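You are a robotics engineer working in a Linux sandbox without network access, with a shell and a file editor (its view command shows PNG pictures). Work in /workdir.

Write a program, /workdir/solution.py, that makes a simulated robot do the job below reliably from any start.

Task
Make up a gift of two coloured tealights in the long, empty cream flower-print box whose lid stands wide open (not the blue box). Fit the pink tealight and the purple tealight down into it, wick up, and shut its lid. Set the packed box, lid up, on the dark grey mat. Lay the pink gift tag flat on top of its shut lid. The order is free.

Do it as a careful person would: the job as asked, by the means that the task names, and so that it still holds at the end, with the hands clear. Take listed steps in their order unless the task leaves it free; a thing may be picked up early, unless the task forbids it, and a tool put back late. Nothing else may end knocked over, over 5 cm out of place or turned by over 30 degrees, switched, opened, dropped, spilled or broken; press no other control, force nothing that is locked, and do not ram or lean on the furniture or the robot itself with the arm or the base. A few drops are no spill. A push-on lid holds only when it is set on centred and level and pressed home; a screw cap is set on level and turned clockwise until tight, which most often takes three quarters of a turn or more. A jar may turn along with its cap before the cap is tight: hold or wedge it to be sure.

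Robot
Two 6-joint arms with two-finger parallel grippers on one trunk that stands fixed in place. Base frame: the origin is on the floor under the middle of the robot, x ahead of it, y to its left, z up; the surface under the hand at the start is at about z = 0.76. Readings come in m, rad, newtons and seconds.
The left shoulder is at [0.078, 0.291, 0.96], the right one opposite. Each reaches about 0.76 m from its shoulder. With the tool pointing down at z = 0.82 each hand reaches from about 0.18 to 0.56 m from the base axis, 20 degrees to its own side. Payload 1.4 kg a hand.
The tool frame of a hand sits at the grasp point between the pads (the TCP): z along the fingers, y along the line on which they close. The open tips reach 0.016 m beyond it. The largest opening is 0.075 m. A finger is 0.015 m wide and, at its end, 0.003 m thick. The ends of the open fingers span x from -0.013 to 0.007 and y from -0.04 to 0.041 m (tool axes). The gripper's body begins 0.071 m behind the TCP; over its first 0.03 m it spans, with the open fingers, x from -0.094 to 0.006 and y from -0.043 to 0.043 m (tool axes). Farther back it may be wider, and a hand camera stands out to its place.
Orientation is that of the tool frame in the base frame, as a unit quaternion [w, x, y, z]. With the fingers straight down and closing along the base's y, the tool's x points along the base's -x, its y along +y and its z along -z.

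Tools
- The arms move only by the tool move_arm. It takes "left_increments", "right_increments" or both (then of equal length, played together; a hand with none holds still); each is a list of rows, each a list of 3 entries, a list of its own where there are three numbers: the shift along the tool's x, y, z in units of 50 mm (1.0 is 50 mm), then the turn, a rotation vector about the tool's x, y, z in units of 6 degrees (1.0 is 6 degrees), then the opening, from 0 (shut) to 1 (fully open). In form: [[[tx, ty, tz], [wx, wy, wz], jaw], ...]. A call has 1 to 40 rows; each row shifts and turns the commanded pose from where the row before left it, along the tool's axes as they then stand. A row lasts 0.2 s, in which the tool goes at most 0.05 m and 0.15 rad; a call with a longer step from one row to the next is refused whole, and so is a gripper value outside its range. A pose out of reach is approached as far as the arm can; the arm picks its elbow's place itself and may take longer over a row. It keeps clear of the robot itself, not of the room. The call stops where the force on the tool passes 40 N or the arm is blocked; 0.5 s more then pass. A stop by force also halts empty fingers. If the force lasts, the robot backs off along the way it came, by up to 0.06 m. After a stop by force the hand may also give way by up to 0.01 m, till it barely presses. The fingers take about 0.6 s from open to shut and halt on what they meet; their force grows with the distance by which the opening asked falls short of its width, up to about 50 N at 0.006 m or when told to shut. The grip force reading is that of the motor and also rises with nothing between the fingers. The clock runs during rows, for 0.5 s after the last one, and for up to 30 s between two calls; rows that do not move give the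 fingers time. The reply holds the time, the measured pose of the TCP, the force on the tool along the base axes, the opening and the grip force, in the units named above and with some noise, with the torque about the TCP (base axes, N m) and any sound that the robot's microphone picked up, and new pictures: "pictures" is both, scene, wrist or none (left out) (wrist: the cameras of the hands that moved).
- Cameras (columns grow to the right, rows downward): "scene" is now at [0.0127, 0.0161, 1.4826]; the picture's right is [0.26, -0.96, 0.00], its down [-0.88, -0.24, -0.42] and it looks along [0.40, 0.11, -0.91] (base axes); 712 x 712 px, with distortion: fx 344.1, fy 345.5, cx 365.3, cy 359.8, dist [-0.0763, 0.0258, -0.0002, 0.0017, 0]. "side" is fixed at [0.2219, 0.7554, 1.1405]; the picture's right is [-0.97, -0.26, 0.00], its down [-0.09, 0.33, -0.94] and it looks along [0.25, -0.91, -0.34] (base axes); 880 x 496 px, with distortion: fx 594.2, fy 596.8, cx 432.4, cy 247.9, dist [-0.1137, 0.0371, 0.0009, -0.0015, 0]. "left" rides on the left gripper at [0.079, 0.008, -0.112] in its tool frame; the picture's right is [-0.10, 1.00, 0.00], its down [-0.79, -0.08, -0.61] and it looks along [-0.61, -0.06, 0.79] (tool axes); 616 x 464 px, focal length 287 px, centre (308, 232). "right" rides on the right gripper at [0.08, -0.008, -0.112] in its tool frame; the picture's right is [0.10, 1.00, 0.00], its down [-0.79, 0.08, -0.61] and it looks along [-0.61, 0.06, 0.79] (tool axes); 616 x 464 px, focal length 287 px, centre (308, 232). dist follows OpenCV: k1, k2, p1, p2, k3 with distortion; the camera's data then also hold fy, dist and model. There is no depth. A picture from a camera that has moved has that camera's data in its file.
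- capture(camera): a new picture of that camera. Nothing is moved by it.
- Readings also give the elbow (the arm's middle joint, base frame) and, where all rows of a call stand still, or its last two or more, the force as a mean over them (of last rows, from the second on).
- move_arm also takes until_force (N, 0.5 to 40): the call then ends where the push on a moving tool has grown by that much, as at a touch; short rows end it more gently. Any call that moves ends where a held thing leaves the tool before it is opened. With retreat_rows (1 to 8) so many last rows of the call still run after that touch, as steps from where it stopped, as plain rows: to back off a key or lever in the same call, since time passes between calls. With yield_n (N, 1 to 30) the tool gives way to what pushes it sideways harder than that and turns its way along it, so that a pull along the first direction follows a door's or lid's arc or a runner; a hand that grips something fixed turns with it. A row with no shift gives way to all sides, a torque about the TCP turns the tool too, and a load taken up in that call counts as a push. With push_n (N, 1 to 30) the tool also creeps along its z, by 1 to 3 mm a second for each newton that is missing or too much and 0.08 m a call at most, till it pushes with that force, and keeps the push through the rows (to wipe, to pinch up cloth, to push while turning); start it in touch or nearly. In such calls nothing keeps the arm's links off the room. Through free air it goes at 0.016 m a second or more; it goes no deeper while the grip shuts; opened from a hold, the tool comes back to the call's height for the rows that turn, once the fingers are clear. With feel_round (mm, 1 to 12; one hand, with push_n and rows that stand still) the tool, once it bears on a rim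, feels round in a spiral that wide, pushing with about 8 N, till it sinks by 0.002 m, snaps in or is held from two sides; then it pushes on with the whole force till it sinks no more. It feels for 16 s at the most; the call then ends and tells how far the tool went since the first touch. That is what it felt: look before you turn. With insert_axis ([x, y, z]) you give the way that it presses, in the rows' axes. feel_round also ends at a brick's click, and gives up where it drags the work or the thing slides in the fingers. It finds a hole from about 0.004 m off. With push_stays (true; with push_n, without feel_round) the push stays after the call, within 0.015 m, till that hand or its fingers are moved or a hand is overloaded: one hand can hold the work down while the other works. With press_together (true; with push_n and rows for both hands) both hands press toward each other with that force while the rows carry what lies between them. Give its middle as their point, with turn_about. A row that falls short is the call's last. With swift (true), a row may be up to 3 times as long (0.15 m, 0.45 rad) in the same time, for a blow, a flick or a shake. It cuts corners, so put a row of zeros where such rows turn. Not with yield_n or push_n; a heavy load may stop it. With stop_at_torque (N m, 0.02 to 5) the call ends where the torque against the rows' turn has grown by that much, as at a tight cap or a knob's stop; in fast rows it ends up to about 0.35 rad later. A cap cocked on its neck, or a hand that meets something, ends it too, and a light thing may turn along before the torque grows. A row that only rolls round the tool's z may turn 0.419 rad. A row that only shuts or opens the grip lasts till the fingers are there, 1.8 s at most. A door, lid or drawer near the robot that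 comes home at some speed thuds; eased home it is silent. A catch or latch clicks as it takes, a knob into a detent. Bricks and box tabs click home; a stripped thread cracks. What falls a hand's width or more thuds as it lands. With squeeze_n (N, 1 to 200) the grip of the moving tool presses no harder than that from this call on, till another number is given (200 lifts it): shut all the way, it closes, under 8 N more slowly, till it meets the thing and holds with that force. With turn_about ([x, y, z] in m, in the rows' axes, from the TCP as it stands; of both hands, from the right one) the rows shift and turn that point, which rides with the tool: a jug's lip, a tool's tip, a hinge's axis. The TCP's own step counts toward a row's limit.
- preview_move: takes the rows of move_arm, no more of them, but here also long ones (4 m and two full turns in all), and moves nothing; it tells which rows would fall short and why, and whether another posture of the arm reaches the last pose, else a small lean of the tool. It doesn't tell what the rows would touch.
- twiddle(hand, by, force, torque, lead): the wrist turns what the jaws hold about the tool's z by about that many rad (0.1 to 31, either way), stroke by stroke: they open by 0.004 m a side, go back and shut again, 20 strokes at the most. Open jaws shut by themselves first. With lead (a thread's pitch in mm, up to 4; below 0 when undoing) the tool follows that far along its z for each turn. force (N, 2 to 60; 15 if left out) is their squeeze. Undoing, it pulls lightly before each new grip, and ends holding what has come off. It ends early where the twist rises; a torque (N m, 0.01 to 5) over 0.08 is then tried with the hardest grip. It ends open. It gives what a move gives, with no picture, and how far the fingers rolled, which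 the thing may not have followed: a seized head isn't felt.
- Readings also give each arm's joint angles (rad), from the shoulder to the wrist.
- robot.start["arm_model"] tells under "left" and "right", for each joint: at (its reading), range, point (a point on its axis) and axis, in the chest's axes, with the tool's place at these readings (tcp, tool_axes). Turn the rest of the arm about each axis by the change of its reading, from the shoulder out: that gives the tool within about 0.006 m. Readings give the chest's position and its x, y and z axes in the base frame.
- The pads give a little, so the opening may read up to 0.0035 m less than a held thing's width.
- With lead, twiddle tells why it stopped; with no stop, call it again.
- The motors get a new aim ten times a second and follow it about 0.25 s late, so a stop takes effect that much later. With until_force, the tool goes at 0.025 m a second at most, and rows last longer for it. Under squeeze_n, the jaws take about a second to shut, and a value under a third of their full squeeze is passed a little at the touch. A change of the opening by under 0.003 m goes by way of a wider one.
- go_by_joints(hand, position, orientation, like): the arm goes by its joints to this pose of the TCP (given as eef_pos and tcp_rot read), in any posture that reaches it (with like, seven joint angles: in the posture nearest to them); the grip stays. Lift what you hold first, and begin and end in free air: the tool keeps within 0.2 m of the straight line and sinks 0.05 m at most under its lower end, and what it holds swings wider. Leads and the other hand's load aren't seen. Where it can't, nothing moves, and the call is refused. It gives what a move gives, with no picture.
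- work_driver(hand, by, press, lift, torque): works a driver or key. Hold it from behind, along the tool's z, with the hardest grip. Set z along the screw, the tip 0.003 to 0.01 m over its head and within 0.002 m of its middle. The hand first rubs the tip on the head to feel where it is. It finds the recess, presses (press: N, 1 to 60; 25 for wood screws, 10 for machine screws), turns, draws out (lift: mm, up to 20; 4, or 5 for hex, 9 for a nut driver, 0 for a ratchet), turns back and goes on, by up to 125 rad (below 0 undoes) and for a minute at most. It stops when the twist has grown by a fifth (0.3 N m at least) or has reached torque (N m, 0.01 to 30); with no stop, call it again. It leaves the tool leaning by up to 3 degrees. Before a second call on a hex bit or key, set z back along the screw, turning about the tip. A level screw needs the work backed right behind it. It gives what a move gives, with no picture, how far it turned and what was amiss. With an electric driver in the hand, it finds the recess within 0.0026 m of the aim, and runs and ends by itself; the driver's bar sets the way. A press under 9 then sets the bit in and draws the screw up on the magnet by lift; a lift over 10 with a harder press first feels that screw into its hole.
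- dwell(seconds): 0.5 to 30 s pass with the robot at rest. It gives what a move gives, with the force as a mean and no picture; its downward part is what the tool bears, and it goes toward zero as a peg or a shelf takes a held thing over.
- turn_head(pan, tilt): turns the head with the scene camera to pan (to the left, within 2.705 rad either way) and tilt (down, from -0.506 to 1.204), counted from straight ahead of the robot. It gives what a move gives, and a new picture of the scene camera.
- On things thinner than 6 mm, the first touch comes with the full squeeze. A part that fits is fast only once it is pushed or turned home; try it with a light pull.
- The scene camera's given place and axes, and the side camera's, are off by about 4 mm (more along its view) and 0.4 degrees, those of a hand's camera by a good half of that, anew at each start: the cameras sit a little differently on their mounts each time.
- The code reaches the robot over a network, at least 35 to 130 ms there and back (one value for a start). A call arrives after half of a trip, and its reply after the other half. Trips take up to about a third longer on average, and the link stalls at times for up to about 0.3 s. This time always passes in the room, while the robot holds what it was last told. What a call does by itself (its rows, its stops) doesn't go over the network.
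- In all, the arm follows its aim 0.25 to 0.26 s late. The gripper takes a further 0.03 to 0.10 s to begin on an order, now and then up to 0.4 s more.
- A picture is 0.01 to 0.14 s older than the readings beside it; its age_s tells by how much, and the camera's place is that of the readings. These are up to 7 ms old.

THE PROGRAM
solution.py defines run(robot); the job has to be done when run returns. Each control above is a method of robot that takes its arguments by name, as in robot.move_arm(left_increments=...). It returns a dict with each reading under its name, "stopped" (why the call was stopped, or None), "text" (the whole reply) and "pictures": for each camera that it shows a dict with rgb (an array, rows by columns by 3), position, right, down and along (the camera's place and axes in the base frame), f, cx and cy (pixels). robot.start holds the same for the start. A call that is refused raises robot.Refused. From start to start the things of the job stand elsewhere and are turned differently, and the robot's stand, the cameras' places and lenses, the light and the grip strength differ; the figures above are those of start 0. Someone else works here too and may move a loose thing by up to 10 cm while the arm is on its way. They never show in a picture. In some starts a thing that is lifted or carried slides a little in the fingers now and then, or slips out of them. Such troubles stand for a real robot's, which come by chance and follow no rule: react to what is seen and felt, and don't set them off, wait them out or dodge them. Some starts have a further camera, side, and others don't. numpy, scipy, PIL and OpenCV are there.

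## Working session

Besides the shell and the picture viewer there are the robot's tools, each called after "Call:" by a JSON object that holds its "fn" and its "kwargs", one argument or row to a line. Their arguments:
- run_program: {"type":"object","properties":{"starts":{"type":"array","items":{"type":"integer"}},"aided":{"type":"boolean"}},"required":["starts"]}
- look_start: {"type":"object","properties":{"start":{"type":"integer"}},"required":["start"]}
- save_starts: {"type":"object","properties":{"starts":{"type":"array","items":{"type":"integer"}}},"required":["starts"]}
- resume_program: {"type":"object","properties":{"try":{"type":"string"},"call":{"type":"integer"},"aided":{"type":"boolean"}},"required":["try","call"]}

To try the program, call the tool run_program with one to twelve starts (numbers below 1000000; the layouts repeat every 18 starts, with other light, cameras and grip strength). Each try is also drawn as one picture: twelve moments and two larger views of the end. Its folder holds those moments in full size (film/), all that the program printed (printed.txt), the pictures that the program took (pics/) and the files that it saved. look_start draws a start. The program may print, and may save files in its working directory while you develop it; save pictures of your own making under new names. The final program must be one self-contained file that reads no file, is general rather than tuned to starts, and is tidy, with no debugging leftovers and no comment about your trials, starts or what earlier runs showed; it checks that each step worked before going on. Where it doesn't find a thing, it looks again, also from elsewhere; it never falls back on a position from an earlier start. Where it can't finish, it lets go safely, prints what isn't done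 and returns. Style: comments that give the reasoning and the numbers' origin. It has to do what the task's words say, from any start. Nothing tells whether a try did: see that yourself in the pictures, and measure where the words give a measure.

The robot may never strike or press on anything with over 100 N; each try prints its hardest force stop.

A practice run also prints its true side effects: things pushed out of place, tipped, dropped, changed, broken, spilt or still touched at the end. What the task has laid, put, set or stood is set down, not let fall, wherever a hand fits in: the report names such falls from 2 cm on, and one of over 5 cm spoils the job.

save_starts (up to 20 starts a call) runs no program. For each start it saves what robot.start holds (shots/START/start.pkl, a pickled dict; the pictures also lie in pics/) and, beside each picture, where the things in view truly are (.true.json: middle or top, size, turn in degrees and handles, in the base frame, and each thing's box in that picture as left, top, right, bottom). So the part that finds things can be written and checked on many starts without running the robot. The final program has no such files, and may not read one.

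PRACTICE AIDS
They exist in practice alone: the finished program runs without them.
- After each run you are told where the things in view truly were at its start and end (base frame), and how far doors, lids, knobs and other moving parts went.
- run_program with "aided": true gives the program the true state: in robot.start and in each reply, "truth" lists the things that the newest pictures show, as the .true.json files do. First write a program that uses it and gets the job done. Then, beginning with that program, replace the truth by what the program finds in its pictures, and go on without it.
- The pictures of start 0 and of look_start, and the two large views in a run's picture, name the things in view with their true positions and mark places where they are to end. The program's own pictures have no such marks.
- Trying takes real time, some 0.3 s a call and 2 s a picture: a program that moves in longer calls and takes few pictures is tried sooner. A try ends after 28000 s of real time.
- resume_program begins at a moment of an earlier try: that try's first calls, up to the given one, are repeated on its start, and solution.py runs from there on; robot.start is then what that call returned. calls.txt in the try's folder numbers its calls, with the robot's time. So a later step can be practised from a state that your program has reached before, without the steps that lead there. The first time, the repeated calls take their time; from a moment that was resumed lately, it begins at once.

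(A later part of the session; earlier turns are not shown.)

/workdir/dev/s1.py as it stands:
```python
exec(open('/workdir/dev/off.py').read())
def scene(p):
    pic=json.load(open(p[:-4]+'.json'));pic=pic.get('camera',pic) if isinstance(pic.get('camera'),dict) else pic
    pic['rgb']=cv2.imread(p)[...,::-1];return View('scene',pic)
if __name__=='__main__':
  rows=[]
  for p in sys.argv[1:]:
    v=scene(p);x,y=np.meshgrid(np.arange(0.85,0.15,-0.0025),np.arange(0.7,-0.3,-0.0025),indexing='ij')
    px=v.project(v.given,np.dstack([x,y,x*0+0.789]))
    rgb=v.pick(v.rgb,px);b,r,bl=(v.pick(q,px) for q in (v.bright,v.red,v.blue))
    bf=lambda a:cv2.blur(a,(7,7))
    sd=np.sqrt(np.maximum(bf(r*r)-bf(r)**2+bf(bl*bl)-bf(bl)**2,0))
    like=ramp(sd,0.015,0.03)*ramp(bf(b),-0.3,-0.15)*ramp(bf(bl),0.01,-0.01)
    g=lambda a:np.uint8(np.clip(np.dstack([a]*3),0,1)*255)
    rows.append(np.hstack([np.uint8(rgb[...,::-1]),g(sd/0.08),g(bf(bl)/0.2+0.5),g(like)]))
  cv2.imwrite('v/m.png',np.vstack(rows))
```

```bash
cd /workdir && cat src/c_motion.py
```

```text
# ---------------------------------------------------------------------------------------------
# Moving one arm
# ---------------------------------------------------------------------------------------------

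class Setback(Exception):
    """A step did not go as planned. The hands are freed and the desk is looked at afresh."""


class Arm:
    """Drives an arm along joint readings, ahead of its friction."""

    # By how much each joint trails its command, measured by moving it to and fro.
    FRICTION = np.array([0.003, 0.012, 0.009, 0.006, 0.005, 0.005])

    def __init__(self, robot, side):
        self.robot, self.side = robot, side
        self.read(robot.start)
        self.command = self.q
        self.jaw = 1.0
        self.heard = ""
        self.lost = False

    def read(self, reply):
        self.q = backward(self.side, read_pose(reply, self.side))[0]
        self.opening = reply[self.side + "_grip_width"]

    def send(self, rows, **options):
        for first in range(0, len(rows), 40):
            reply = self.robot.move_arm(**{self.side + "_increments": rows[first:first + 40]}, **options)
            self.read(reply)
            self.heard += str(reply.get("heard", ""))
            if reply["stopped"]:
                self.command = self.q
                raise Setback(f"the {self.side} arm stopped: {reply['stopped']}")
        return reply

    def grip(self, opening, **options):
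        """Five still rows give the jaws the second that they take under a squeeze."""
        self.jaw = float(min(opening / FULL_OPENING, 1))
        self.send([[[0, 0, 0], [0, 0, 0], self.jaw]] * 5, **options)

    def follow(self, path, pressing=False):
        """Each joint's command leads it by three quarters of its friction, which never overshoots."""
        limit = 1.2 * self.FRICTION
        lead, stuck = np.clip(self.command - self.q, -limit, limit), self.q
        rows, last = [], forward(self.side, self.command)
        for q in path:
            way = np.sign(q - stuck) * (np.abs(q - stuck) > 0.0025)
            lead = np.where(way, way * np.maximum(0.75 * self.FRICTION, way * lead), lead)
            stuck = np.where(way, q, stuck)
            for tool in between(last, forward(self.side, q + lead), 0.048):
                step, last = inverse(last) @ tool, tool
                rows.append([(step[:3, 3] / 0.05).tolist(), (turn_of(step) / (6 * DEG)).tolist(), self.jaw])
        self.send(rows)
        self.command = path[-1] + lead
        if not pressing:    # in free air, half of what is missing is taken for sag and not for friction
            self.command = self.q + np.clip((self.command - self.q + lead) / 2, -limit, limit)


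# ---------------------------------------------------------------------------------------------
# Choosing a hand, a grip and a place
# ---------------------------------------------------------------------------------------------

# tool: the tool's pose in the thing's frame. The jaws come at opening, hold width and let go
# to release. press is how far the tips are driven on into the desk.
Grip = namedtuple("Grip", "tool opening width release squeeze press cost")
# place: the thing's pose in its parent's frame (None: the base). approach: the shift from there
# to where the hand first stops and looks.
Goal = namedtuple("Goal", "parent place approach cost")

LOOK_HEIGHT = 0.06      # over a grasp, the whole thing shows between and before the fingers
NEAR_HEIGHT = 0.022     # over a grasp or a goal, nothing touches yet
LANDING = 0.034         # tealights at this distance from the box's middle leave room for the fingers
INSERT_TILT = 28 * DEG


def grips_for(name, lid):
    """A lean gives reach; the costs prefer the leans at which the hand is farthest from trouble."""
    if name in LIGHTS:      # at half its height, so that the tips stay off the box's floor
        return [Grip(hand_pose((0.004 * math.tan(lean * DEG), 0, 0.007), 0, lean * DEG),
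                     0.054, 2 * LIGHT_RADIUS, 0.0465, 12, 0, ((lean - 15) / 30) ** 2)
                for lean in range(0, 41, 5)]
    if name == "tag":       # 1 mm thick: the tips must sweep the desk, nearly flat on it
        return [Grip(hand_pose((x, 0, 0.0054 * math.sin(lean * DEG)), 0, lean * DEG), 0.066, TAG[1], 0.062,
                     10, 0.004, (lean / 10) ** 2 + (x / 0.025) ** 2)
                for x in (-0.018, 0, 0.018) for lean in (0, 5, 10)]
    if lid < 20 * DEG:
        return [Grip(hand_pose((x, 0, 0.007), yaw, lean * DEG), 0.062, BOX[1], 0.056, 10, 0, (x / 0.06) ** 2)
                for x in (-0.06, 0, 0.06) for yaw in (0, math.pi) for lean in (0, 15, 30)]
    # The open box is pinched by an end wall, farther from the lid the more the hand leans.
    return [Grip(hand_pose((end * (BOX[0] - WALL) / 2, lean * 0.00016, 0.007), 90 * DEG, lean * DEG),
                 0.021, WALL, 0.018, 20, 0, ((lean - 15) / 25) ** 2)
            for end in (1, -1) for lean in range(5, 36, 5)]


def turns_for(name):
    """The turns about its own upright that leave a thing the same."""
    step = 15 if name in LIGHTS else 180 if name == "tag" else 360
    return [pose(turn=Z * angle * DEG) for angle in range(0, 360, step)]


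def light_goals(landings, rises):
    """A tealight has 1 mm of play a side, less than the arm's error.

    Tilted along the box, its round low edge enters first and centres it between the walls.
    It is let go 3 mm over the floor, or a little higher where the lower finger needs that, and
    settles some 18 mm beyond that edge.
    """
    return [Goal("box", pose((x - high * 0.018, 0.001, 0.004 + rise), -Y * high * INSERT_TILT)
                 @ pose(X * high * LIGHT_RADIUS, Z * turn * DEG), np.array([0, 0.02, 0.04]), 200 * rise)
            for x in landings for high in (1, -1) for turn in (90, -90) for rise in rises]


def tag_goals():
    """Along the lid, so that the fingers pass down on both sides of the box."""
    return [Goal("box", pose((x, 0, HINGE[2]), Z * turn), Z * 0.035, (x / 0.02) ** 2)
            for x in (-0.015, 0, 0.015) for turn in (0, math.pi)]


def place_of(world, goal):
    """A goal's place in the base frame, and the shift to its approach."""
    parent = np.eye(4) if goal.parent is None else world.thing(goal.parent)
    return parent @ goal.place, parent[:3, :3] @ goal.approach


def strain(world, side, *tools):
    """How near these poses come to the arm's limits; infinite where one is too near for corrections."""
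    worst = 0
    for tool in tools:
        q, spare = world.readings(side, tool)
        room = min((q - JOINT_LOW).min(), (JOINT_HIGH - q).min())
        gap = body_gap(side, q) if spare > 0.006 and room > 0.06 else 0
        if gap < 0.012:
            return math.inf
        worst = max(worst, 0.008 / spare + 0.06 / room + 0.008 / gap)
    return worst


def best_way(world, side, name, ways, opening):
    """Of the ways (tool, shift to its approach, cost, label) the least cost and its label.

    The fingers had better keep well off whatever else is there. A plan must leave them 1.5 mm,
    of which the real hold may use up 1 mm.
    """
    least_gap = 0.0005 if world.holder[name] else 0.0015
    ranked = [(cost + strain(world, side, tool, shifted(tool, approach)), k)
              for k, (tool, approach, cost, _) in enumerate(ways)]
    best = math.inf, None
    for cost, k in sorted(ranked):
        if cost >= best[0]:
            break
        gap = world.gap(apply(ways[k][0], hand_points(opening)), skip=name)
        if gap > least_gap and cost + 0.003 / gap < best[0]:
            best = cost + 0.003 / gap, ways[k][3]
    return best


def best_take(world, side, name, grip):
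    """The cost, and the tool's pose in the thing's frame."""
    place = world.thing(name)
    return best_way(world, side, name, [(place @ turn @ grip.tool, Z * LOOK_HEIGHT, grip.cost, turn @ grip.tool)
                                        for turn in turns_for(name)], grip.opening)


def best_put(world, side, name, grip, goals):
    """The cost, and the goal."""
    places = [place_of(world, goal) for goal in goals]
    return best_way(world, side, name, [(place @ grip.tool, approach, goal.cost, goal)
                                        for goal, (place, approach) in zip(goals, places)], grip.release)


def takes_for(world, name):
    """Every (cost, side, grip, tool in the thing's frame) by which a thing can be taken."""
    options = [(side, grip, best_take(world, side, name, grip))
               for side in SIDES for grip in grips_for(name, world.lid)]
    return [(cost, side, grip, tool) for side, grip, (cost, tool) in options if cost < math.inf]


def best_carry(world, name, takes, goals):
    """The least cost of taking a thing and putting it at one of the goals, and that take."""
    best = math.inf, None
    for take in sorted(takes, key=lambda take: take[0]):
        if take[0] < best[0]:
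            cost = take[0] + best_put(world, take[1], name, take[2], goals)[0]
            if cost < best[0]:
                best = cost, take
    return best


# Where one fingertip of the wide open hand goes to shut the lid: forward and up from the hinge. It
# comes down behind the lid's stop, follows the lid round at 26 mm and presses 4 mm into its top.
LID_PATH = np.array([(0, -40, 60), (0, -40, 14), (0, -29, 14), (0, -14, 23), (0, 0, 26), (0, 13, 23),
                     (0, 22, 15), (0, 26, 8), (0, 27, 3), (0, 27, -3)]) * 0.001


def best_lid_hand(world):
    """The cost, the side, and the tool's pose in the box's frame with that fingertip at the hinge."""
    box, best = world.thing("box"), (math.inf, None, None)
    for side, x, yaw, lean in itertools.product(SIDES, (0, -0.03, 0.03), (0, math.pi), (5, 15, 25)):
        tool = hand_pose(HINGE + (x, FULL_OPENING / 2, 0.0054 * math.sin(lean * DEG)), yaw, lean * DEG)
        cost = (strain(world, side, *(box @ shifted(tool, LID_PATH[k]) for k in (0, 1, -1)))
                + (x / 0.05) ** 2 + (lean / 40) ** 2)
        if cost < best[0]:
            best = cost, side, tool
    return best


def box_goals(world, loose):
    """The box's headings on the mat, each costed by the work that remains there.

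    A loose thing that no one hand can both take and put needs a stop on the way, which counts
    as much as a very awkward pose.
    """
    free_takes = {name: takes_for(world, name) for name in loose}
    goals = []
    for heading in np.arange(0, 360, 15) * DEG:
        goal = Goal("mat", pose(Z * MAT[2], Z * heading), Z * 0.03, 0.3 * abs(math.sin(heading)))
        future, place = world.fork(), place_of(world, goal)[0]
        future.forget("mat")
        if future.gap(apply(place, thing_points("box", world.lid)), skip="box") < 0.006:
            continue
        future = world.fork()
        future.put("box", place, [0] * 7)
        cost = goal.cost + (best_lid_hand(future)[0] if world.lid > 20 * DEG else 0)
        for name in loose:
            if cost < math.inf:
                future.put("box", place, [0] * 7, lid=0 if name == "tag" else world.lid)
                places = tag_goals() if name == "tag" else light_goals((LANDING, -LANDING), [0])
                crowded = distance(world.thing(name), place) < 0.17     # the box may be in the way
                takes = takes_for(future, name) if crowded else free_takes[name]
                direct = best_carry(future, name, takes, places)[0]
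                anyhow = [(4, side, grip, None) for side in SIDES for grip in grips_for(name, 0)[::2]]
                cost += direct if direct < math.inf else best_carry(future, name, anyhow, places)[0]
        if cost < math.inf:
            goals.append(goal._replace(cost=cost))
    return goals


def viewpoints(world, side, point, height):
    """(joint readings, tool) from which the hand's camera has a point before the fingers."""
    found = []
    for yaw, lean, away in itertools.product(range(-150, 181, 30), (-10, 5, 20, 35), (0.09, 0.13, 0.2)):
        # That ray lies 25 degrees over the camera's axis, clear of the fingers.
        tool = hand_pose(point, yaw * DEG, lean * DEG) @ pose((0.22 * away - 0.052, 0, TIP - away))
        if apply(tool, hand_points(FULL_OPENING))[:, 2].min() > TABLE + height and strain(world, side, tool) < 1:
            found.append((world.readings(side, tool)[0], tool))
    return found
```

```bash
cd /workdir && cat src/d_job.py
```

```text
# ---------------------------------------------------------------------------------------------
# The job
# ---------------------------------------------------------------------------------------------

HEAD_POSES = ((0, 1.05), (0.45, 1.05), (-0.45, 1.05), (0, 1.2), (0, 0.85))      # pan, tilt
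# A search's score for the right thing and for its best rival on the desk lie either side of these.
LEAST_SCORE = {"mat": 0.6, "box": 0.68, "tag": 0.82, "pink": 0.72, "purple": 0.76}
MOST_SURPRISE = 25      # chi-squared; six degrees of freedom pass it once in three thousand
REACH = 0.72            # from a shoulder's axis, with the hand leaning as far as it can
CARRY_HEIGHT = 0.032    # over the flat things on the desk, and low enough for a slip to do no harm
EMPTY_HEIGHT = 0.08     # over the open lid


def is_good(fit):
    """A thing in its place shows three quarters of its edges or more; one elsewhere, up to a half."""
    return fit.support >= 0.65 and fit.surprise < MOST_SURPRISE


def best_fit(world, view, name, start=None):
    """In a hand's picture edges are sought close by, and also as far as 20 pixels, some 10 mm."""
    schedules = [(3, 2, 2, 1.5)] if view.q is None else [(6, 4, 3, 2.5), (20, 5, 3, 2.5)]
    return max((world.fit(view, name, reaches, start) for reaches in schedules),
               key=lambda fit: (is_good(fit), fit.support))


def turned_like(name, place, model):
    """A thing's place, turned as nearly like the model as its symmetry allows."""
    turn = yaw_of(model) - yaw_of(place)
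    if name not in LIGHTS:
        turn -= wrap(turn, 2 * math.pi if name == "box" else math.pi)
    return place @ pose(turn=Z * turn)


class Job:
    def __init__(self, robot):
        self.robot = robot
        self.arms = {side: Arm(robot, side) for side in SIDES}
        self.world = World()
        self.calibrated = False
        self.packed = {}        # the tealights seen to sit in the box: their poses in its frame
        self.grip = None        # by which the held thing was taken
        self.origin = None      # where it lay
        self.overview = None    # the last picture of the whole desk

    # ----- moving

    def tool(self, side):
        return self.world.tool(side, self.arms[side].q)

    def held(self, side):
        return next((name for name, holder in self.world.holder.items() if holder == side), None)

    def line(self, side, *tools, step, pressing=False):
        """Take the tool straight through these true poses, by step a row."""
        tools = [self.tool(side), *tools]
        path = [self.world.readings(side, tool)[0] for a, b in zip(tools, tools[1:]) for tool in between(a, b, step)]
        self.arms[side].follow(np.clip(path, JOINT_LOW + 0.02, JOINT_HIGH - 0.02), pressing)
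        self.world.note_posture(side, self.arms[side].q)

    def travel(self, side, goal):
        """Swing the joints evenly to the goal, which keeps off the chest; rise over what is in the way."""
        world, name, start = self.world, self.held(side), self.tool(side)
        points, floor, step = hand_points(self.arms[side].jaw * FULL_OPENING), EMPTY_HEIGHT, 0.04
        if name:
            points = np.vstack([hand_points(self.arms[side].opening),
                                apply(world.hold(name), thing_points(name, world.lid))])
            floor, step = CARRY_HEIGHT, 0.02
        first, last = self.arms[side].q, world.readings(side, goal)[0]
        tools, lifts = [], []
        for t in np.linspace(0, 1, 2 + int(np.abs(last - first).max() / (2 * step))):
            tool = world.tool(side, first + (last - first) * t)
            tool[2, 3] = start[2, 3] + (goal[2, 3] - start[2, 3]) * t
            lift = max(0, TABLE + floor - apply(tool, points)[:, 2].min())
            while world.gap(apply(shifted(tool, Z * lift), points)) < 0.012:    # the arm's error in motion
                lift += 0.005
            tools.append(tool)
            lifts.append(lift)
        self.line(side, *(shifted(tool, Z * max(lifts[max(0, k - 1):k + 2])) for k, tool in enumerate(tools)),
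                  goal, step=step)

    def park(self, side):
        """Out to its side and 0.2 m over the desk, an arm hides nothing and is clear of the other."""
        swing = SIDES[side] * 70 * DEG
        tool = hand_pose(apply(pose(shoulder(side), Z * swing), X * 0.27), swing, 0)
        if np.linalg.norm(self.tool(side)[:3, 3] - tool[:3, 3]) > 0.03:
            self.travel(side, tool)

    def use(self, side):
        for other in SIDES:
            if other != side:
                self.park(other)

    # ----- seeing

    def hand_view(self, side):
        """A still row lets the arm come to rest, since the picture is older than the readings."""
        arm = self.arms[side]
        reply = arm.send([[[0, 0, 0], [0, 0, 0], arm.jaw]], pictures="wrist")
        self.world.note_posture(side, arm.q)
        return View(side, reply["pictures"][side], arm.q, arm.opening)

    def support_height(self, name, place):
        """The height of what lies under a place, and how unsure that is: the pad is not mapped."""
        world = self.world
        if name == "tag" and "box" in world.anchor and not self.lid_open():
            if np.all(np.abs(apply(inverse(world.thing("box")), place[:3, 3])[:2]) < np.array(BOX[:2]) / 2):
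                return world.thing("box")[2, 3] + HINGE[2] + WALL, 0.002
        if name == "mat":
            return TABLE, 0.0005
        if "mat" in world.anchor:
            if np.all(np.abs(apply(inverse(world.thing("mat")), place[:3, 3])[:2]) < np.array(MAT[:2]) / 2):
                return TABLE + MAT[2], 0.002
        return TABLE + PAD / 2, 0.003

    def refit(self, view, name, start=None):
        """Take a thing's edges into the belief if they are where the belief allows."""
        fit = best_fit(self.world, view, name, start)
        if is_good(fit):
            self.world = fit.world
        return is_good(fit)

    def find(self, view, name, centre, reach):
        """Search for a thing; one that is not where the belief allows has been moved."""
        world, known = self.world, name in self.world.anchor
        camera, lid = world.camera(view), world.lid if "box" in world.anchor else LID_OPEN
        foot = world.thing(name)[2, 3] if known else TABLE + PAD / 2
        for score, place in search(view, camera, name, centre, reach, foot, lid):
            if score < LEAST_SCORE[name]:
                break
            if min(distance(place, pose(shoulder(side))) for side in SIDES) > REACH:
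                continue
            if known and distance(place, world.thing(name)) < 0.06:
                if self.refit(view, name, turned_like(name, place, world.thing(name))):
                    return True
            # The search took the height for granted, so slide along the ray to the right one.
            height, spread = self.support_height(name, place)
            place[:3, 3] += (place[:3, 3] - camera[:3, 3]) * (height - foot) / (foot - camera[2, 3])
            tilt = 0.004 if name == "mat" else 0.03
            self.world = world.fork()
            self.world.put(name, place, (0.02, 0.02, spread, tilt, tilt, 0.2, 0.1), lid)
            if self.refit(view, name):
                return True
            self.world = world
        return False

    def loosen(self, name, shift, foot=None):
        """Allow for what a touch may have done to a thing, which still lies level on its support."""
        place = self.world.thing(name)
        place = pose((*place[:2, 3], place[2, 3] if foot is None else foot), Z * yaw_of(place))
        self.world.put(name, place, [shift, shift, 0.0007, 0.005, 0.005, shift / 0.08, 0.1])

    def look(self, side, *wanted):
        """Update all that the hand's camera shows. A wanted thing must be there, and not have moved."""
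        view, world = self.hand_view(side), self.world
        name = self.held(side)
        if name:    # between flat pads it can slide and pivot, but not move along their line
            closing = np.abs(world.hold(name)[1, :3])
            spread = [*((0.002, 0.002, 0.003) - 0.0015 * closing), *(0.02 + 0.06 * closing), 0.1]
            world.put(name, world.hold(name), spread, holder=side)
            if not self.refit(view, name):
                raise Setback(f"the {name} is not seen in the hand")
        lying = [name for name in THINGS if name in world.anchor and world.holder[name] is None]
        for name in sorted(lying, key=lambda name: name in wanted):
            before = self.world.thing(name)
            lost = name != "box" and self.world.blur(view, name) > 8 and self.world.fit(view, name, ()).seen > 20
            if lost and self.find(view, name, before[:2, 3], 0.08) or self.refit(view, name):
                if distance(before, self.world.thing(name)) < 0.015:
                    continue
            if name in wanted:      # a small shift, the arm's or its own, is simply followed
                self.loosen(name, 0.005)
                if not (self.refit(view, name) and distance(before, self.world.thing(name)) < 0.015):
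                    raise Setback(f"the {name} is not where it was")
        return view

    def desk_views(self):
        """Pictures of the desk: from the head turned several ways, then from each hand."""
        for pan, tilt in HEAD_POSES:
            view = View("scene", self.robot.turn_head(pan=pan, tilt=tilt)["pictures"]["scene"])
            if (pan, tilt) == HEAD_POSES[0]:
                self.overview = view
            yield view
        for side, sign in SIDES.items():
            for swing in (25, -15, -50):
                tip = apply(pose(shoulder(side), Z * sign * swing * DEG), (0.3, 0, -0.03))
                self.travel(side, hand_pose(tip, sign * swing * DEG, 0))
                yield self.hand_view(side)
            self.park(side)

    def survey(self):
        """With both arms out of the way, find everything that is not packed."""
        for side in SIDES:
            self.park(side)
        missing = [name for name in THINGS if name not in self.packed]
        for view in self.desk_views():
            missing = [name for name in missing if not (self.find(view, name, (0.42, 0), 0.62)
                                                        or name in self.world.anchor and self.refit(view, name))]
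            if not missing:
                return
        raise Setback("not found: " + ", ".join(missing))

    def calibrate(self, side):
        """The open fingers show the camera's mount, and the level mat shows the joints' offsets.

        Three postures as unlike as can be tell the offsets apart. Until then the hand may be
        0.03 m off, so it keeps well over the desk.
        """
        self.use(side)
        self.arms[side].jaw = 1.0
        options = viewpoints(self.world, side, self.world.thing("mat")[:3, 3], 0.1)
        options = options or viewpoints(self.world, side, self.world.thing("tag")[:3, 3], 0.1)
        visited, views = [self.arms[side].q], []
        for _ in range(3 if options else 0):
            q, tool = max(options, key=lambda option: min(np.linalg.norm(option[0] - q) for q in visited))
            visited.append(q)
            self.travel(side, tool)
            views.append(self.look(side))
        # The dark fingers show best where the mat is not behind them.
        for view in sorted(views, key=lambda view: -best_fit(self.world, view, "fingers").support)[:1]:
            self.refit(view, "fingers")

    # ----- handling

    def take(self, side, name, grip, tool):
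        """Look twice on the way down, since the thing may be moved until the last moment."""
        arm = self.arms[side]

        def over(height):
            return shifted(self.world.thing(name) @ tool, Z * height)

        self.use(side)
        arm.jaw = grip.opening / FULL_OPENING
        self.travel(side, over(LOOK_HEIGHT))
        self.look(side, name)
        self.line(side, over(NEAR_HEIGHT), step=0.01)
        self.look(side, name)
        self.settle(side, over(NEAR_HEIGHT))
        self.line(side, over(-grip.press), step=0.005, pressing=grip.press > 0)
        arm.grip(0, squeeze_n=grip.squeeze)
        if abs(arm.opening - grip.width) > 0.004:       # the pads give by up to 3.5 mm
            self.loosen(name, 0.005)
            raise Setback(f"the {name} is not between the fingers")
        self.grip, self.origin, lifted = grip, self.world.thing(name), over(0.034)
        hold = inverse(self.tool(side)) @ self.world.thing(name) @ tool @ inverse(grip.tool)
        hold[1, 3] = inverse(grip.tool)[1, 3]           # the closing jaws have centred it
        self.world.put(name, hold, [0] * 7, holder=side)
        self.line(side, lifted, step=0.007)
        self.look(side)

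    def settle(self, side, tool):
        """Correct a small error while nothing touches; under 1.5 mm the friction makes it a lottery."""
        for _ in range(2):
            error = inverse(self.tool(side)) @ tool
            if np.linalg.norm(error[:3, 3]) > 0.0015 or np.linalg.norm(turn_of(error)) > 1 * DEG:
                self.line(side, tool, step=0.003)

    def release(self, side, foot):
        """Open a little and draw back: from a tealight along the tilted fingers, else straight up."""
        name = self.held(side)
        self.loosen(name, 0.003, foot)
        self.arms[side].grip(self.grip.release)
        tool = self.tool(side)
        self.line(side, shifted(tool, (-tool[:3, 2] if name in LIGHTS else Z) * 0.05), step=0.01)

    def put(self, side, name, goals):
        """Aim the thing, not the hand: each look shows anew how it sits in the fingers."""
        goal = best_put(self.world, side, name, self.grip._replace(tool=inverse(self.world.hold(name))), goals)[1]
        if goal is None:
            raise Setback(f"the {name} cannot be put down as it is held")
        wanted = [goal.parent] if goal.parent else []

        def at(shift):
            return shifted(place_of(self.world, goal)[0], shift) @ inverse(self.world.hold(name))

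        self.travel(side, at(place_of(self.world, goal)[1]))
        self.look(side, *wanted)
        near = Z * (NEAR_HEIGHT if name in LIGHTS else 0.01)    # a tealight's goal is 15 mm under the rim
        self.line(side, at(near + Z * 0.006), at(near), step=0.006)
        self.look(side, *wanted)
        self.settle(side, at(near))
        self.line(side, at(-Z * (0 if goal.parent == "box" and name in LIGHTS else 0.001)), step=0.003, pressing=True)
        self.release(side, place_of(self.world, goal)[0][2, 3])
        if goal.parent:
            self.loosen(goal.parent, 0.002)

    def carry(self, name, goals):
        """Carry a thing to the best of the goals, or else to a bare spot from where that can be done."""
        takes = takes_for(self.world, name)
        take = best_carry(self.world, name, takes, goals)[1]
        if take is None:
            take, goals = self.plan_stop(name, takes, goals)
        _, side, grip, tool = take
        self.take(side, name, grip, tool)
        self.put(side, name, goals)
        return side if goals[0].parent else None

    def plan_stop(self, name, takes, goals):
        """The take and the goals for a stop on the bare desk, between the arms."""
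        world, best = self.world, (math.inf, None, None)
        camera = world.camera(self.overview)
        size = 0.11 if name == "box" else 0.065     # the thing and the open fingers
        for x, y in itertools.product(np.arange(0.22, 0.47, 0.04), np.arange(-0.28, 0.41, 0.04)):
            spot = pose((x, y, TABLE))
            if not self.overview.bare(camera, spot, size) or distance(spot, world.thing(name)) < 0.03:
                continue
            for heading in np.arange(0, 360 if name == "box" else 180, 30) * DEG:
                future = world.fork()
                future.put(name, spot @ pose(turn=Z * heading), [0] * 7)
                stops = [Goal(None, future.thing(name) @ turn, Z * 0.03, 0) for turn in turns_for(name)]
                cost, take = best_carry(world, name, takes, stops)
                if cost < best[0]:
                    cost += best_carry(future, name, takes_for(future, name), goals)[0]
                if cost < best[0]:
                    best = cost, take, stops
                if name in LIGHTS:
                    break
        if best[1] is None:
            raise Setback(f"no hand can bring the {name} to its place")
        return best[1:]

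    def free_hands(self):
        """Set a held thing back where it was taken, open the jaws a little and rise."""
        for side, arm in self.arms.items():
            name = self.held(side)
            if name and self.is_held(side):
                tool = self.origin @ inverse(self.world.hold(name))
                self.travel(side, shifted(tool, Z * 0.03))
                self.line(side, shifted(tool, -Z * 0.001), step=0.004, pressing=True)
                self.release(side, self.origin[2, 3])
            elif name:      # it has slipped out and lies somewhere below
                self.loosen(name, 0.02, self.support_height(name, self.world.thing(name))[0])
            if arm.jaw == 0:
                arm.grip(arm.opening + 0.012)

    def is_held(self, side):
        arm = self.arms[side]
        arm.grip(0)
        return not arm.lost and abs(arm.opening - self.grip.width) < 0.004

    # ----- the steps

    def lid_open(self):
        return self.world.lid > 4 * DEG

    def in_frame(self, parent, name):
        return inverse(self.world.thing(parent)) @ self.world.thing(name)

    def box_is_set(self):
        """Its middle is well inside the mat, whose half width is 0.05 m, and it stands level."""
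        box = self.in_frame("mat", "box")
        return math.hypot(*box[:2, 3]) < 0.025 and tilt_of(box) < 4 * DEG

    def tag_is_laid(self):
        """Its middle is over the inner half of the lid, at the lid's height, and it lies flat."""
        tag = self.in_frame("box", "tag")
        return (abs(tag[0, 3]) < 0.04 and abs(tag[1, 3]) < 0.01 and abs(tag[2, 3] - HINGE[2]) < 0.006
                and tilt_of(tag) < 6 * DEG)

    def set_box(self):
        loose = [name for name in LIGHTS + ("tag",) if name not in self.packed]
        goals = box_goals(self.world, loose)
        if not goals:
            raise Setback("the box cannot be worked on the mat")
        self.carry("box", goals)

    def inspect(self, *names):
        """Note which of these tealights sit flat on the box's floor.

        Seen aslant over the front wall, one that rides high shows out of line with the walls.
        """
        box, options = self.world.thing("box"), []
        for side in SIDES:
            for q, tool in viewpoints(self.world, side, box[:3, 3], 0.075):
                eye = apply(inverse(box) @ tool, HAND_BALLS[0, :3])
                cost = np.linalg.norm(eye - (0, 0.1, 0.14)) + 0.02 * np.linalg.norm(q - self.arms[side].q)
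                options.append((cost, side, tool))
        _, side, tool = min(options, key=lambda option: option[0])
        self.use(side)
        self.arms[side].jaw = 1.0
        self.travel(side, tool)
        for name in names:
            self.world.forget(name)
            self.packed.pop(name, None)
        view = self.look(side, "box")
        box = self.world.thing("box")
        for name in names:
            score, place = search(view, self.world.camera(view), name, box[:2, 3], 0.09, box[2, 3] + WALL, 0, 1)[0]
            self.world.put(name, place, (0.005, 0.003, 0.004, 0.1, 0.1, 0, 0))
            if score < 0.4 or not self.refit(view, name):
                self.world.forget(name)
                continue
            light = self.in_frame("box", name)
            # Lying on a wall, it would be 19 mm higher on that side.
            if abs(light[0, 3]) < 0.066 and abs(light[1, 3]) < 0.005 and light[2, 3] < 0.005 and tilt_of(light) < 10 * DEG:
                self.packed[name] = light
                self.world.forget(name)

    def pack(self, name):
        if np.all(np.abs(self.in_frame("box", name)[:2, 3]) < np.array(BOX[:2]) / 2):
            self.inspect(name)      # it has slipped into the box, perhaps well
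            if name not in self.world.anchor:
                return
        landings = [LANDING, -LANDING]
        for other in self.packed.values():      # a tealight and a finger's room from the other one
            landings = [x for x in (other[0, 3] + 2 * LANDING, other[0, 3] - 2 * LANDING) if abs(x) < 0.05]
            landings = landings or [-math.copysign(0.05, other[0, 3])]
        if self.carry(name, light_goals(landings, (0, 0.002, 0.004))):
            self.inspect(name, *self.packed)

    def shut_lid(self):
        """One fingertip swings the lid over and presses it home; the other passes before the box."""
        _, side, tool = best_lid_hand(self.world)
        if side is None:
            raise Setback("no hand reaches the lid")
        arm = self.arms[side]

        def at(shift):
            return self.world.thing("box") @ shifted(tool, shift)

        self.use(side)
        arm.jaw = 1.0
        self.travel(side, at(LID_PATH[0]))
        self.look(side, "box")
        self.settle(side, at(LID_PATH[0]))
        self.line(side, at(LID_PATH[1]), step=0.008)
        arm.heard = ""
        self.line(side, *map(at, LID_PATH[2:]), step=0.004, pressing=True)
        self.line(side, at(LID_PATH[-1] + Z * 0.06), step=0.01)
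        # A lid that has not caught may stand anywhere; the angle that fits the picture best tells.
        view, fits = self.hand_view(side), []
        for lid in np.arange(0, 136, 15) * DEG:
            world = self.world.fork()
            world.put("box", world.thing("box"), (0.003, 0.003, 0.0005, 0.01, 0.01, 0.03, 0.1), lid)
            fits.append(best_fit(world, view, "box"))
        fit = fits[0] if "click" in arm.heard else max(fits, key=lambda fit: fit.support)
        self.world = fit.world
        if "click" in arm.heard:
            self.world.put("box", self.world.thing("box"), (0.002, 0.002, 0.0005, 0.01, 0.01, 0.02, 0), 0)

    def lay_tag(self):
        side = self.carry("tag", tag_goals())
        if side:
            self.look(side, "box", "tag")

    def to_do(self):
        """What is still to be done, in order: (words, step)."""
        if not all(name in self.world.anchor or name in self.packed for name in THINGS):
            return [("finding all the things", self.survey)]
        steps = [("setting the box on the mat", self.set_box, self.box_is_set())]
        steps += [(f"packing the {name} tealight", lambda name=name: self.pack(name), name in self.packed)
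                  for name in LIGHTS]
        steps += [("shutting the lid", self.shut_lid, not self.lid_open()),
                  ("laying the tag on the lid", self.lay_tag, self.tag_is_laid())]
        return [(words, step) for words, step, done in steps if not done]


def run(robot):
    job = Job(robot)
    setbacks = 0
    for _ in range(30):
        try:
            job.free_hands()
            job.survey()
            if not job.calibrated:
                for side in SIDES:
                    job.calibrate(side)
                job.calibrated = True
                continue
            steps = job.to_do()
            if not steps:
                print("The gift is made up.")
                return
            steps[0][1]()
            setbacks = 0
        except (Setback, robot.Refused) as setback:
            print("Looking afresh:", setback)
            setbacks += 1
            if setbacks > 3:
                break
    for step in (job.free_hands, lambda: job.park("left"), lambda: job.park("right")):
        try:
            step()
        except (Setback, robot.Refused) as setback:
            print("While letting go:", setback)
    print("Not done:", "; ".join(words for words, _ in job.to_do()))
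```

```bash
cd /workdir && cat dev/tail.py; cat build.sh; ls dev runs shots
```

```text
# ===== DEV LOGGING (not part of the final program)
import pickle, time, traceback, builtins
np.set_printoptions(precision=1, suppress=True, linewidth=220)
_OUT = open('out.txt', 'w'); _LOG = []; _ST = {'t': 0, 'n': 0, 'truth': None, 'job': None}
def _say(*a): _OUT.write(' '.join(map(str, a)) + '\n'); _OUT.flush()
def print(*a): builtins.print(*a); _say('PRINT', *a)
class _Robot:
    def __init__(s, r): s.r = r; s.start = r.start; s.Refused = r.Refused
    def __getattr__(s, k):
        def f(**kw):
            o = getattr(s.r, k)(**kw); _ST['n'] += 1; _ST['t'] = o.get('t', _ST['t']); _ST['o'] = o
            if o.get('pictures'): _ST['truth'] = o.get('truth')
            if o.get('heard') or o.get('stopped'): _say('   !!', _ST['n'], o.get('heard'), o.get('stopped'))
            return o
        return f
def _wrap(cls, name, before=None, after=None):
    f = getattr(cls, name)
    def g(s, *a, **k):
        b = before(s, *a, **k) if before else None
        r = f(s, *a, **k)
        if after: after(s, r, b, *a, **k)
        return r
    setattr(cls, name, g)
for _n in ('survey', 'calibrate', 'set_box', 'pack', 'inspect', 'shut_lid', 'lay_tag', 'release', 'plan_stop'):
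    _wrap(Job, _n, lambda s, *a, _n=_n, **k: _say(f"== {_n} {[x for x in a if isinstance(x,str)]} call {_ST['n']} t={_ST['t']:.0f}"))
_wrap(Job, 'take', lambda s, side, name, grip, tool: _say(f"== take {side} {name} lean {math.degrees(math.acos(-grip.tool[2,2])):.0f} at {grip.tool[:3,3]*1000} call {_ST['n']}"))
_wrap(Job, 'put', lambda s, side, name, goals: _say(f"== put {side} {name} call {_ST['n']}"))
def _line(s, r, b, side, *tools, **k):
    T = s.tool(side); G = tools[-1]
    _say(f"   {_ST['n']} line {side[0]} to {G[:3,3]*1000} err {(T[:3,3]-G[:3,3])*1000} rot {turn_of(T@inverse(G))/DEG} f {_ST['o'][side+'_ft_force']} w {s.arms[side].opening}")
_wrap(Job, 'line', None, _line)
_wrap(Arm, 'grip', lambda s, *a, **k: forward(s.side, s.q), lambda s, r, b, *a, **k: _say(f"   {_ST['n']} grip {a} -> {s.opening} moved {(forward(s.side, s.q) - b)[:3,3]*1000} f {_ST['o'][s.side+'_ft_force']}"))
def _truth(name, near):
    n = {'mat': 'piercing mat', 'box': 'flowered gift box', 'tag': 'chipboard tag'}.get(name, 'tealight')
    c = [t for t in _ST['truth'] or [] if t['name'] == n and 'centre' in t]
    if not c: return ''
    t = min(c, key=lambda t: np.linalg.norm(np.array(t['centre'][:2]) - near[:2, 3]))
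    return f"truth-est {(np.r_[t['centre'][:2], t['foot_top_z'][0]] - near[:3,3])*1000} tilt {t.get('tilt')}"
_best_fit = best_fit
def best_fit(s, view, name, start=None):
    r = _best_fit(s, view, name, start)
    r.seen >= 10 and _say(f"      fit {_ST['n']} {view.camera} {name}{'*' if start is not None else ''} {r.support:.2f}/{r.seen} s{r.surprise:.0f}" + ('' if name == 'fingers' else
      f" d {(r.world.thing(name)[:3,3]-s.thing(name)[:3,3])*1000} at {r.world.thing(name)[:3,3]*1000} tilt {tilt_of(r.world.thing(name))/DEG:.1f}" + (f" yaw {yaw_of(r.world.thing(name))/DEG:.1f}" if name not in LIGHTS else '') + (f" lid {r.world.lid/DEG:.0f}" if name == 'box' else '') + ' ' + _truth(name, r.world.thing(name))) + ('' if is_good(r) else ' BAD'))
    return r
_search = search
def search(view, cam, kind, *a, **k):
    r = _search(view, cam, kind, *a, **k); _say(f"      search {kind}", *[f"{s:.2f}@{p[0,3]:.3f},{p[1,3]:.3f}" for s, p in r]); return r
def _keep(s, r, b, *a, **k): _LOG.append((_ST['n'], r.camera, r.q, r.opening, s.world.fork().__dict__, dict(s.packed), _ST['truth']))
_wrap(Job, 'hand_view', None, _keep)
_wrap(Job, 'inspect', None, lambda s, r, b, *a: _say('   packed', {k: (v[:3, 3] * 1000, round(tilt_of(v) / DEG, 1)) for k, v in s.packed.items()}))
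_run = run
def run(robot):
    t0 = time.process_time()
    try: _run(_Robot(robot))
    except Exception: _say(traceback.format_exc()); raise
    finally: _say(f"END t={_ST['t']:.0f} cpu={time.process_time()-t0:.0f}"); pickle.dump(_LOG, open('worlds.pkl', 'wb'))
#!/bin/sh
cd /workdir; cat src/a_geometry.py src/b_vision.py src/c_motion.py src/d_job.py > solution.py
[ "$1" = final ] || cat dev/tail.py >> solution.py
python3 -m py_compile solution.py && wc -l solution.py
dev:
cal.py
ch.py
col.py
e1.py
e10.py
e11.py
e12.py
e13.py
e14.py
e15.py
e16.py
e2.py
e3.py
e4.py
e5.py
e6.py
e7.py
e8.py
e9.py
ed.py
f1.py
f2.py
f3.py
fitkin.py
geo.py
kin0.py
layouts.py
lib0.py
lib1.py
lib2.py
lib3.py
mkcal.py
mont.py
off.py
ov.py
ov2.py
ov3.py
ov4.py
ov5.py
p1.py
p2.py
pv.py
r1.py
r2.py
r3.py
r4.py
s1.py
s2.py
t.py
t1.py
t2.py
t3.py
t4.py
t5.py
t6.py
tail.py
truepose.py

runs:
002_start0
003_start0
003_start13
004_start0
005_start0
006_start0
007_start0
008_start0
009_start0
010_start0
011_start0
012_start0
013_start0
014_start13
015_start1
015_start15
015_start16
015_start4
015_start8
015_start9
016_start0
017_start0
018_start4
019_start4
020_start4
021_start4
022_start0
022_start4

shots:
0
1
10
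11
12
13
14
15
16
17
2
3
4
5
6
7
8
9
```

View /workdir/start0/pics/000_scene.png

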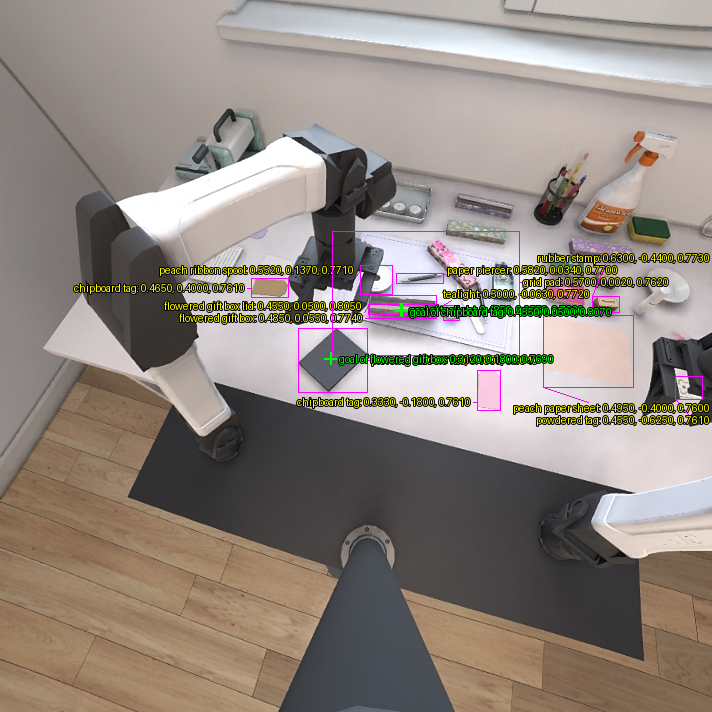

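```bash
cd /workdir && cat dev/s2.py; cat dev/r4.py; cat dev/off.py; cat dev/ov5.py; cat dev/layouts.py; ls runs/022_start0 runs/022_start0/pics | head -80
```

```text
exec(open('/workdir/dev/s1.py').read().split("if __name__")[0])
rows=[]
for p in sys.argv[1:]:
    v=scene(p);x,y=np.meshgrid(np.arange(0.85,0.15,-0.0025),np.arange(0.7,-0.3,-0.0025),indexing='ij')
    px=v.project(v.given,np.dstack([x,y,x*0+0.789]))
    g=lambda a:np.uint8(np.clip(np.dstack([a]*3),0,1)*255)
    rows.append(np.vstack([np.uint8(v.pick(v.rgb,px)[...,::-1]),g(v.flowers(px,0.0025))]))
    print([f"{s:.2f}@{q[0,3]:.3f},{q[1,3]:.3f},{yaw_of(q)/DEG:.0f}" for s,q in search(v,v.given,'box',(0.42,0),0.62,0.769,0,4)])
cv2.imwrite('v/m.png',np.hstack(rows))
exec(open('/workdir/dev/ov.py').read().split("if __name__")[0])
rng=np.random.default_rng(0)
def measures(view,w):
    name='box';eye=apply(inverse(w.thing(name)),w.camera(view)[:3,3])
    p,d,l=sample_edges(outline(name,eye,w.lid),0.004)
    s=~w.hidden(view,apply(w.thing(name),with_lid(p,l,w.lid)),name);p,d,l=p[s],d[s],l[s]
    px=lambda p:view.project(w.camera(view),apply(w.thing(name),with_lid(p,l,w.lid)))
    here=px(p);t=px(p+d*1e-4)-here;t/=np.linalg.norm(t,axis=1)[:,None];nn=t[:,::-1]*(1,-1)
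    im=np.dstack([view.bright/0.025,view.red/0.02,view.blue/0.02])
    steps=np.arange(-4,4.01,0.5)
    prof=np.mean([view.pick(im,here[:,None]+steps[None,:,None]*nn[:,None]+t[:,None]*k) for k in (-3,-1.5,0,1.5,3)],axis=0)
    sl=np.linalg.norm(prof[:,2:]-prof[:,:-2],axis=2)[:,4:-4].max(axis=1)
    st=np.linalg.norm(prof[:,-4:].mean(axis=1)-prof[:,:4].mean(axis=1),axis=1)
    ends=np.abs(d[:,0])<0.5
    f=lambda m:min(m.mean(),m[ends].mean()+0.2 if ends.sum()>5 else 1)
    return [f(sl>1),f(sl>1.5),f(sl>2),f(sl>3),f(st>3),f((sl>1)&(st>3)),f((sl>2)|(sl>1)&(st>4))]
G=[];B=[]
for run in sys.argv[1:]:
  R=load(run)
  for n in R:
    view,w,rgb=get(R,n)
    if 'box' not in w.anchor or w.holder['box'] or w.fit(view,'box',()).seen<60: continue
    if np.linalg.norm(w.camera(view)[:3,3]-w.thing('box')[:3,3])>0.24: continue
    best=lambda w:max((w.fit(view,'box',r) for r in ((6,4,2,1.5),(20,5,3,2,1.5))),key=lambda f:f.support-(f.surprise>25))
    f=best(w);G.append([f.support]+measures(view,f.world))
    for k in range(10):
        v=w.fork();a=rng.uniform(0,6.28);r=rng.uniform(0.02,0.1)
        v.put('box',w.thing('box')@pose((r*math.cos(a),r*math.sin(a),0),Z*rng.normal()*0.2*(k%2)),[0.005,0.005,0.001,0.005,0.005,0.06,0.1])
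        g=best(v)
        if g.surprise<25 and g.seen>=30 and distance(g.world.thing('box'),f.world.thing('box'))>0.005: B.append([g.support]+measures(view,g.world))
np.set_printoptions(precision=2)
G=np.array(G);B=np.array(B);print(len(G),len(B))
for p in (0,10,50): print('right',p,np.percentile(G,p,axis=0))
for p in (50,90,97,100): print('wrong',p,np.percentile(B,p,axis=0))
import pickle,sys,glob,json,time
exec(open('/workdir/src/a_geometry.py').read());exec(open('/workdir/src/b_vision.py').read())
np.set_printoptions(precision=1,suppress=True,linewidth=200)
sys.path.insert(0,'/workdir/dev');from layouts import LAY
def truths(T):
    R={}
    for t in T:
        if 'centre' not in t or 'foot_top_z' not in t: continue
        n={'piercing mat':'mat','flowered gift box':'box'}.get(t['name'])
        if t['name']=='tealight': n='pink' if t['foot_top_z'][0]>0.763 else 'purple'
        if t['name']=='chipboard tag' and t['centre'][1]<0.15: n='tag'
        if n: R[n]=pose((*t['centre'][:2],t['foot_top_z'][0]),Z*(t['yaw']+(180 if n=='box' else 0))*DEG)
    return R
def view_of(o,c):
    return View(c,o['pictures'][c]) if c=='scene' else View(c,o['pictures'][c],backward(c,read_pose(o,c))[0],o[c+'_grip_width'])
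# ov5.py out name run:call[:lid] ... overlay at the TRUE-ish lid angle
exec(open('/workdir/dev/ov.py').read().split("if __name__")[0])
name=sys.argv[2];ims=[]
k=float(os.environ.get('K',2));x0,y0,x1,y1=map(int,os.environ.get('CROP','100,0,520,300').split(','))
for a in sys.argv[3:]:
    run,n,*lid=a.split(':');R=load(glob.glob('runs/'+run)[0]);view,w,rgb=get(R,int(n))
    if lid: w.put('box',w.thing('box'),[0.002,0.002,0.0007,0.005,0.005,0.02,0.001],float(lid[0])*DEG)
    f=w.fit(view,name,(6,4,3,2.5));w=f.world
    M=np.float32([[k,0,-k*x0+(k-1)/2],[0,k,-k*y0+(k-1)/2]])
    im=cv2.warpAffine(np.ascontiguousarray(rgb[...,::-1]),M,(int((x1-x0)*k),int((y1-y0)*k)),flags=cv2.INTER_CUBIC)
    im=np.uint8(255*(im/255.)**0.75)
    eye=apply(inverse(w.thing(name)),w.camera(view)[:3,3])
    p,d,l=sample_edges(outline(name,eye,w.lid),0.004)
    px=lambda p:view.project(w.camera(view),apply(w.thing(name),with_lid(p,l,w.lid)))
    h=w.hidden(view,apply(w.thing(name),with_lid(p,l,w.lid)),name)
    here=px(p);t=px(p+d*1e-4)-here;nn=t[:,::-1]*(1,-1)/np.linalg.norm(t,axis=1)[:,None]
    g=view.find_edges(name,here,nn,2.5)
    for (u,v),hh,gg in zip(here@M[:,:2].T+M[:,2],h,g):
        cv2.circle(im,(int(round(u)),int(round(v))),1 if hh else 2,(255,0,0) if hh else (0,255,0) if abs(gg)<2 else (0,0,255),-1)
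    cv2.putText(im,f"{a} {f.support:.2f} lid {w.lid/DEG:.0f}",(3,14),0,0.5,(0,255,255),1);ims.append(im)
cols=int(os.environ.get('COLS',2))
while len(ims)%cols: ims.append(ims[0]*0)
cv2.imwrite(sys.argv[1],np.vstack([np.hstack(ims[i:i+cols]) for i in range(0,len(ims),cols)]))
import json,glob,pickle,numpy as np
LAY={}
for s in range(18):
    T={}
    for f in sorted(glob.glob(f'/workdir/shots/{s}/pics/*.true.json')):
        for t in json.load(open(f))['things']:
            if 'centre' in t: T[(t['name'],tuple(t['centre']))]=t
    LAY[s]=list(T.values())
if __name__=='__main__':
  for s,T in LAY.items():
    g=lambda n:[t for t in T if t['name']==n]
    f=lambda t:f"({t['centre'][0]:.3f},{t['centre'][1]:.3f})"+(f"{t['yaw']:.0f}" if t['name']!='tealight' else '')
    print(s,'box',*map(f,g('flowered gift box')),'mat',*map(f,g('piercing mat')),'tl',*map(f,g('tealight')),'tag',*[f(t) for t in g('chipboard tag') if t['centre'][1]<0.15])
runs/022_start0:
calls.txt
film
film.png
out.txt
pics
printed.txt
solution.py
worlds.pkl

runs/022_start0/pics:
000_left.json
000_left.png
000_right.json
000_right.png
000_scene.json
000_scene.png
000_side.json
000_side.png
005_scene.json
005_scene.png
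008_left.json
008_left.png
012_left.json
012_left.png
015_left.json
015_left.png
022_right.json
022_right.png
026_right.json
026_right.png
029_right.json
029_right.png
032_scene.json
032_scene.png
035_left.json
035_left.png
037_left.json
037_left.png
042_left.json
042_left.png
046_left.json
046_left.png
048_left.json
048_left.png
056_scene.json
056_scene.png
059_right.json
059_right.png
061_right.json
061_right.png
066_right.json
066_right.png
069_right.json
069_right.png
071_right.json
071_right.png
079_right.json
079_right.png
082_scene.json
082_scene.png
084_left.json
084_left.png
086_left.json
086_left.png
093_left.json
093_left.png
096_left.json
096_left.png
098_left.json
098_left.png
106_right.json
106_right.png
109_scene.json
109_scene.png
111_left.json
111_left.png
117_left.json
117_left.png
119_scene.json
```

```bash
cd /workdir && cat dev/s1.py; ls runs/022_start0/pics/*scene.png runs/022_start4/pics/*scene.png; grep -n "==" runs/022_start0/out.txt | head -50
```

```text
exec(open('/workdir/dev/off.py').read())
def scene(p):
    pic=json.load(open(p[:-4]+'.json'));pic=pic.get('camera',pic) if isinstance(pic.get('camera'),dict) else pic
    pic['rgb']=cv2.imread(p)[...,::-1];return View('scene',pic)
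if __name__=='__main__':
  rows=[]
  for p in sys.argv[1:]:
    v=scene(p);x,y=np.meshgrid(np.arange(0.85,0.15,-0.0025),np.arange(0.7,-0.3,-0.0025),indexing='ij')
    px=v.project(v.given,np.dstack([x,y,x*0+0.789]))
    rgb=v.pick(v.rgb,px);b,r,bl=(v.pick(q,px) for q in (v.bright,v.red,v.blue))
    bf=lambda a:cv2.blur(a,(7,7))
    sd=np.sqrt(np.maximum(bf(r*r)-bf(r)**2+bf(bl*bl)-bf(bl)**2,0))
    like=ramp(sd,0.015,0.03)*ramp(bf(b),-0.3,-0.15)*ramp(bf(bl),0.01,-0.01)
    g=lambda a:np.uint8(np.clip(np.dstack([a]*3),0,1)*255)
    rows.append(np.hstack([np.uint8(rgb[...,::-1]),g(sd/0.08),g(bf(bl)/0.2+0.5),g(like)]))
  cv2.imwrite('v/m.png',np.vstack(rows))
runs/022_start0/pics/000_scene.png
runs/022_start0/pics/005_scene.png
runs/022_start0/pics/032_scene.png
runs/022_start0/pics/056_scene.png
runs/022_start0/pics/082_scene.png
runs/022_start0/pics/109_scene.png
runs/022_start0/pics/119_scene.png
runs/022_start0/pics/131_scene.png
runs/022_start0/pics/156_scene.png
runs/022_start0/pics/157_scene.png
runs/022_start4/pics/000_scene.png
runs/022_start4/pics/005_scene.png
runs/022_start4/pics/032_scene.png
runs/022_start4/pics/059_scene.png
runs/022_start4/pics/086_scene.png
runs/022_start4/pics/115_scene.png
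runs/022_start4/pics/120_scene.png
runs/022_start4/pics/130_scene.png
runs/022_start4/pics/141_scene.png
runs/022_start4/pics/145_scene.png
runs/022_start4/pics/146_scene.png
runs/022_start4/pics/158_scene.png
runs/022_start4/pics/159_scene.png
1:== survey [] call 0 t=0
14:== calibrate ['left'] call 3 t=12
34:== calibrate ['right'] call 10 t=41
53:== survey [] call 19 t=80
65:== set_box [] call 21 t=89
66:== take left box lean 15 at [-80.5  -1.7  22.5] call 21
79:== put left box call 29
87:== release ['left'] call 35 t=126
90:== survey [] call 37 t=130
102:== pack ['pink'] call 40 t=141
103:== take right pink lean 20 at [-4.  0. 22.] call 40
115:== put right pink call 48
129:== release ['right'] call 55 t=178
132:== inspect ['pink'] call 57 t=182
140:== survey [] call 59 t=186
150:== pack ['purple'] call 61 t=196
151:== take left purple lean 20 at [-4.  0. 22.] call 61
162:== put left purple call 71
173:== release ['left'] call 77 t=229
176:== inspect ['purple', 'pink'] call 79 t=233
186:== survey [] call 82 t=250
194:== shut_lid [] call 84 t=260
213:== survey [] call 91 t=281
221:== set_box [] call 93 t=288
222:== take left box lean 15 at [-4.1  0.  22.5] call 93
233:== survey [] call 102 t=312
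241:== lay_tag [] call 104 t=316
242:== take right tag lean 0 at [-0.  0. 16.] call 104
253:== put right tag call 114
263:== release ['right'] call 120 t=356
270:== survey [] call 123 t=360
278:== set_box [] call 126 t=376
280:== survey [] call 126 t=376
287:== set_box [] call 127 t=380
```

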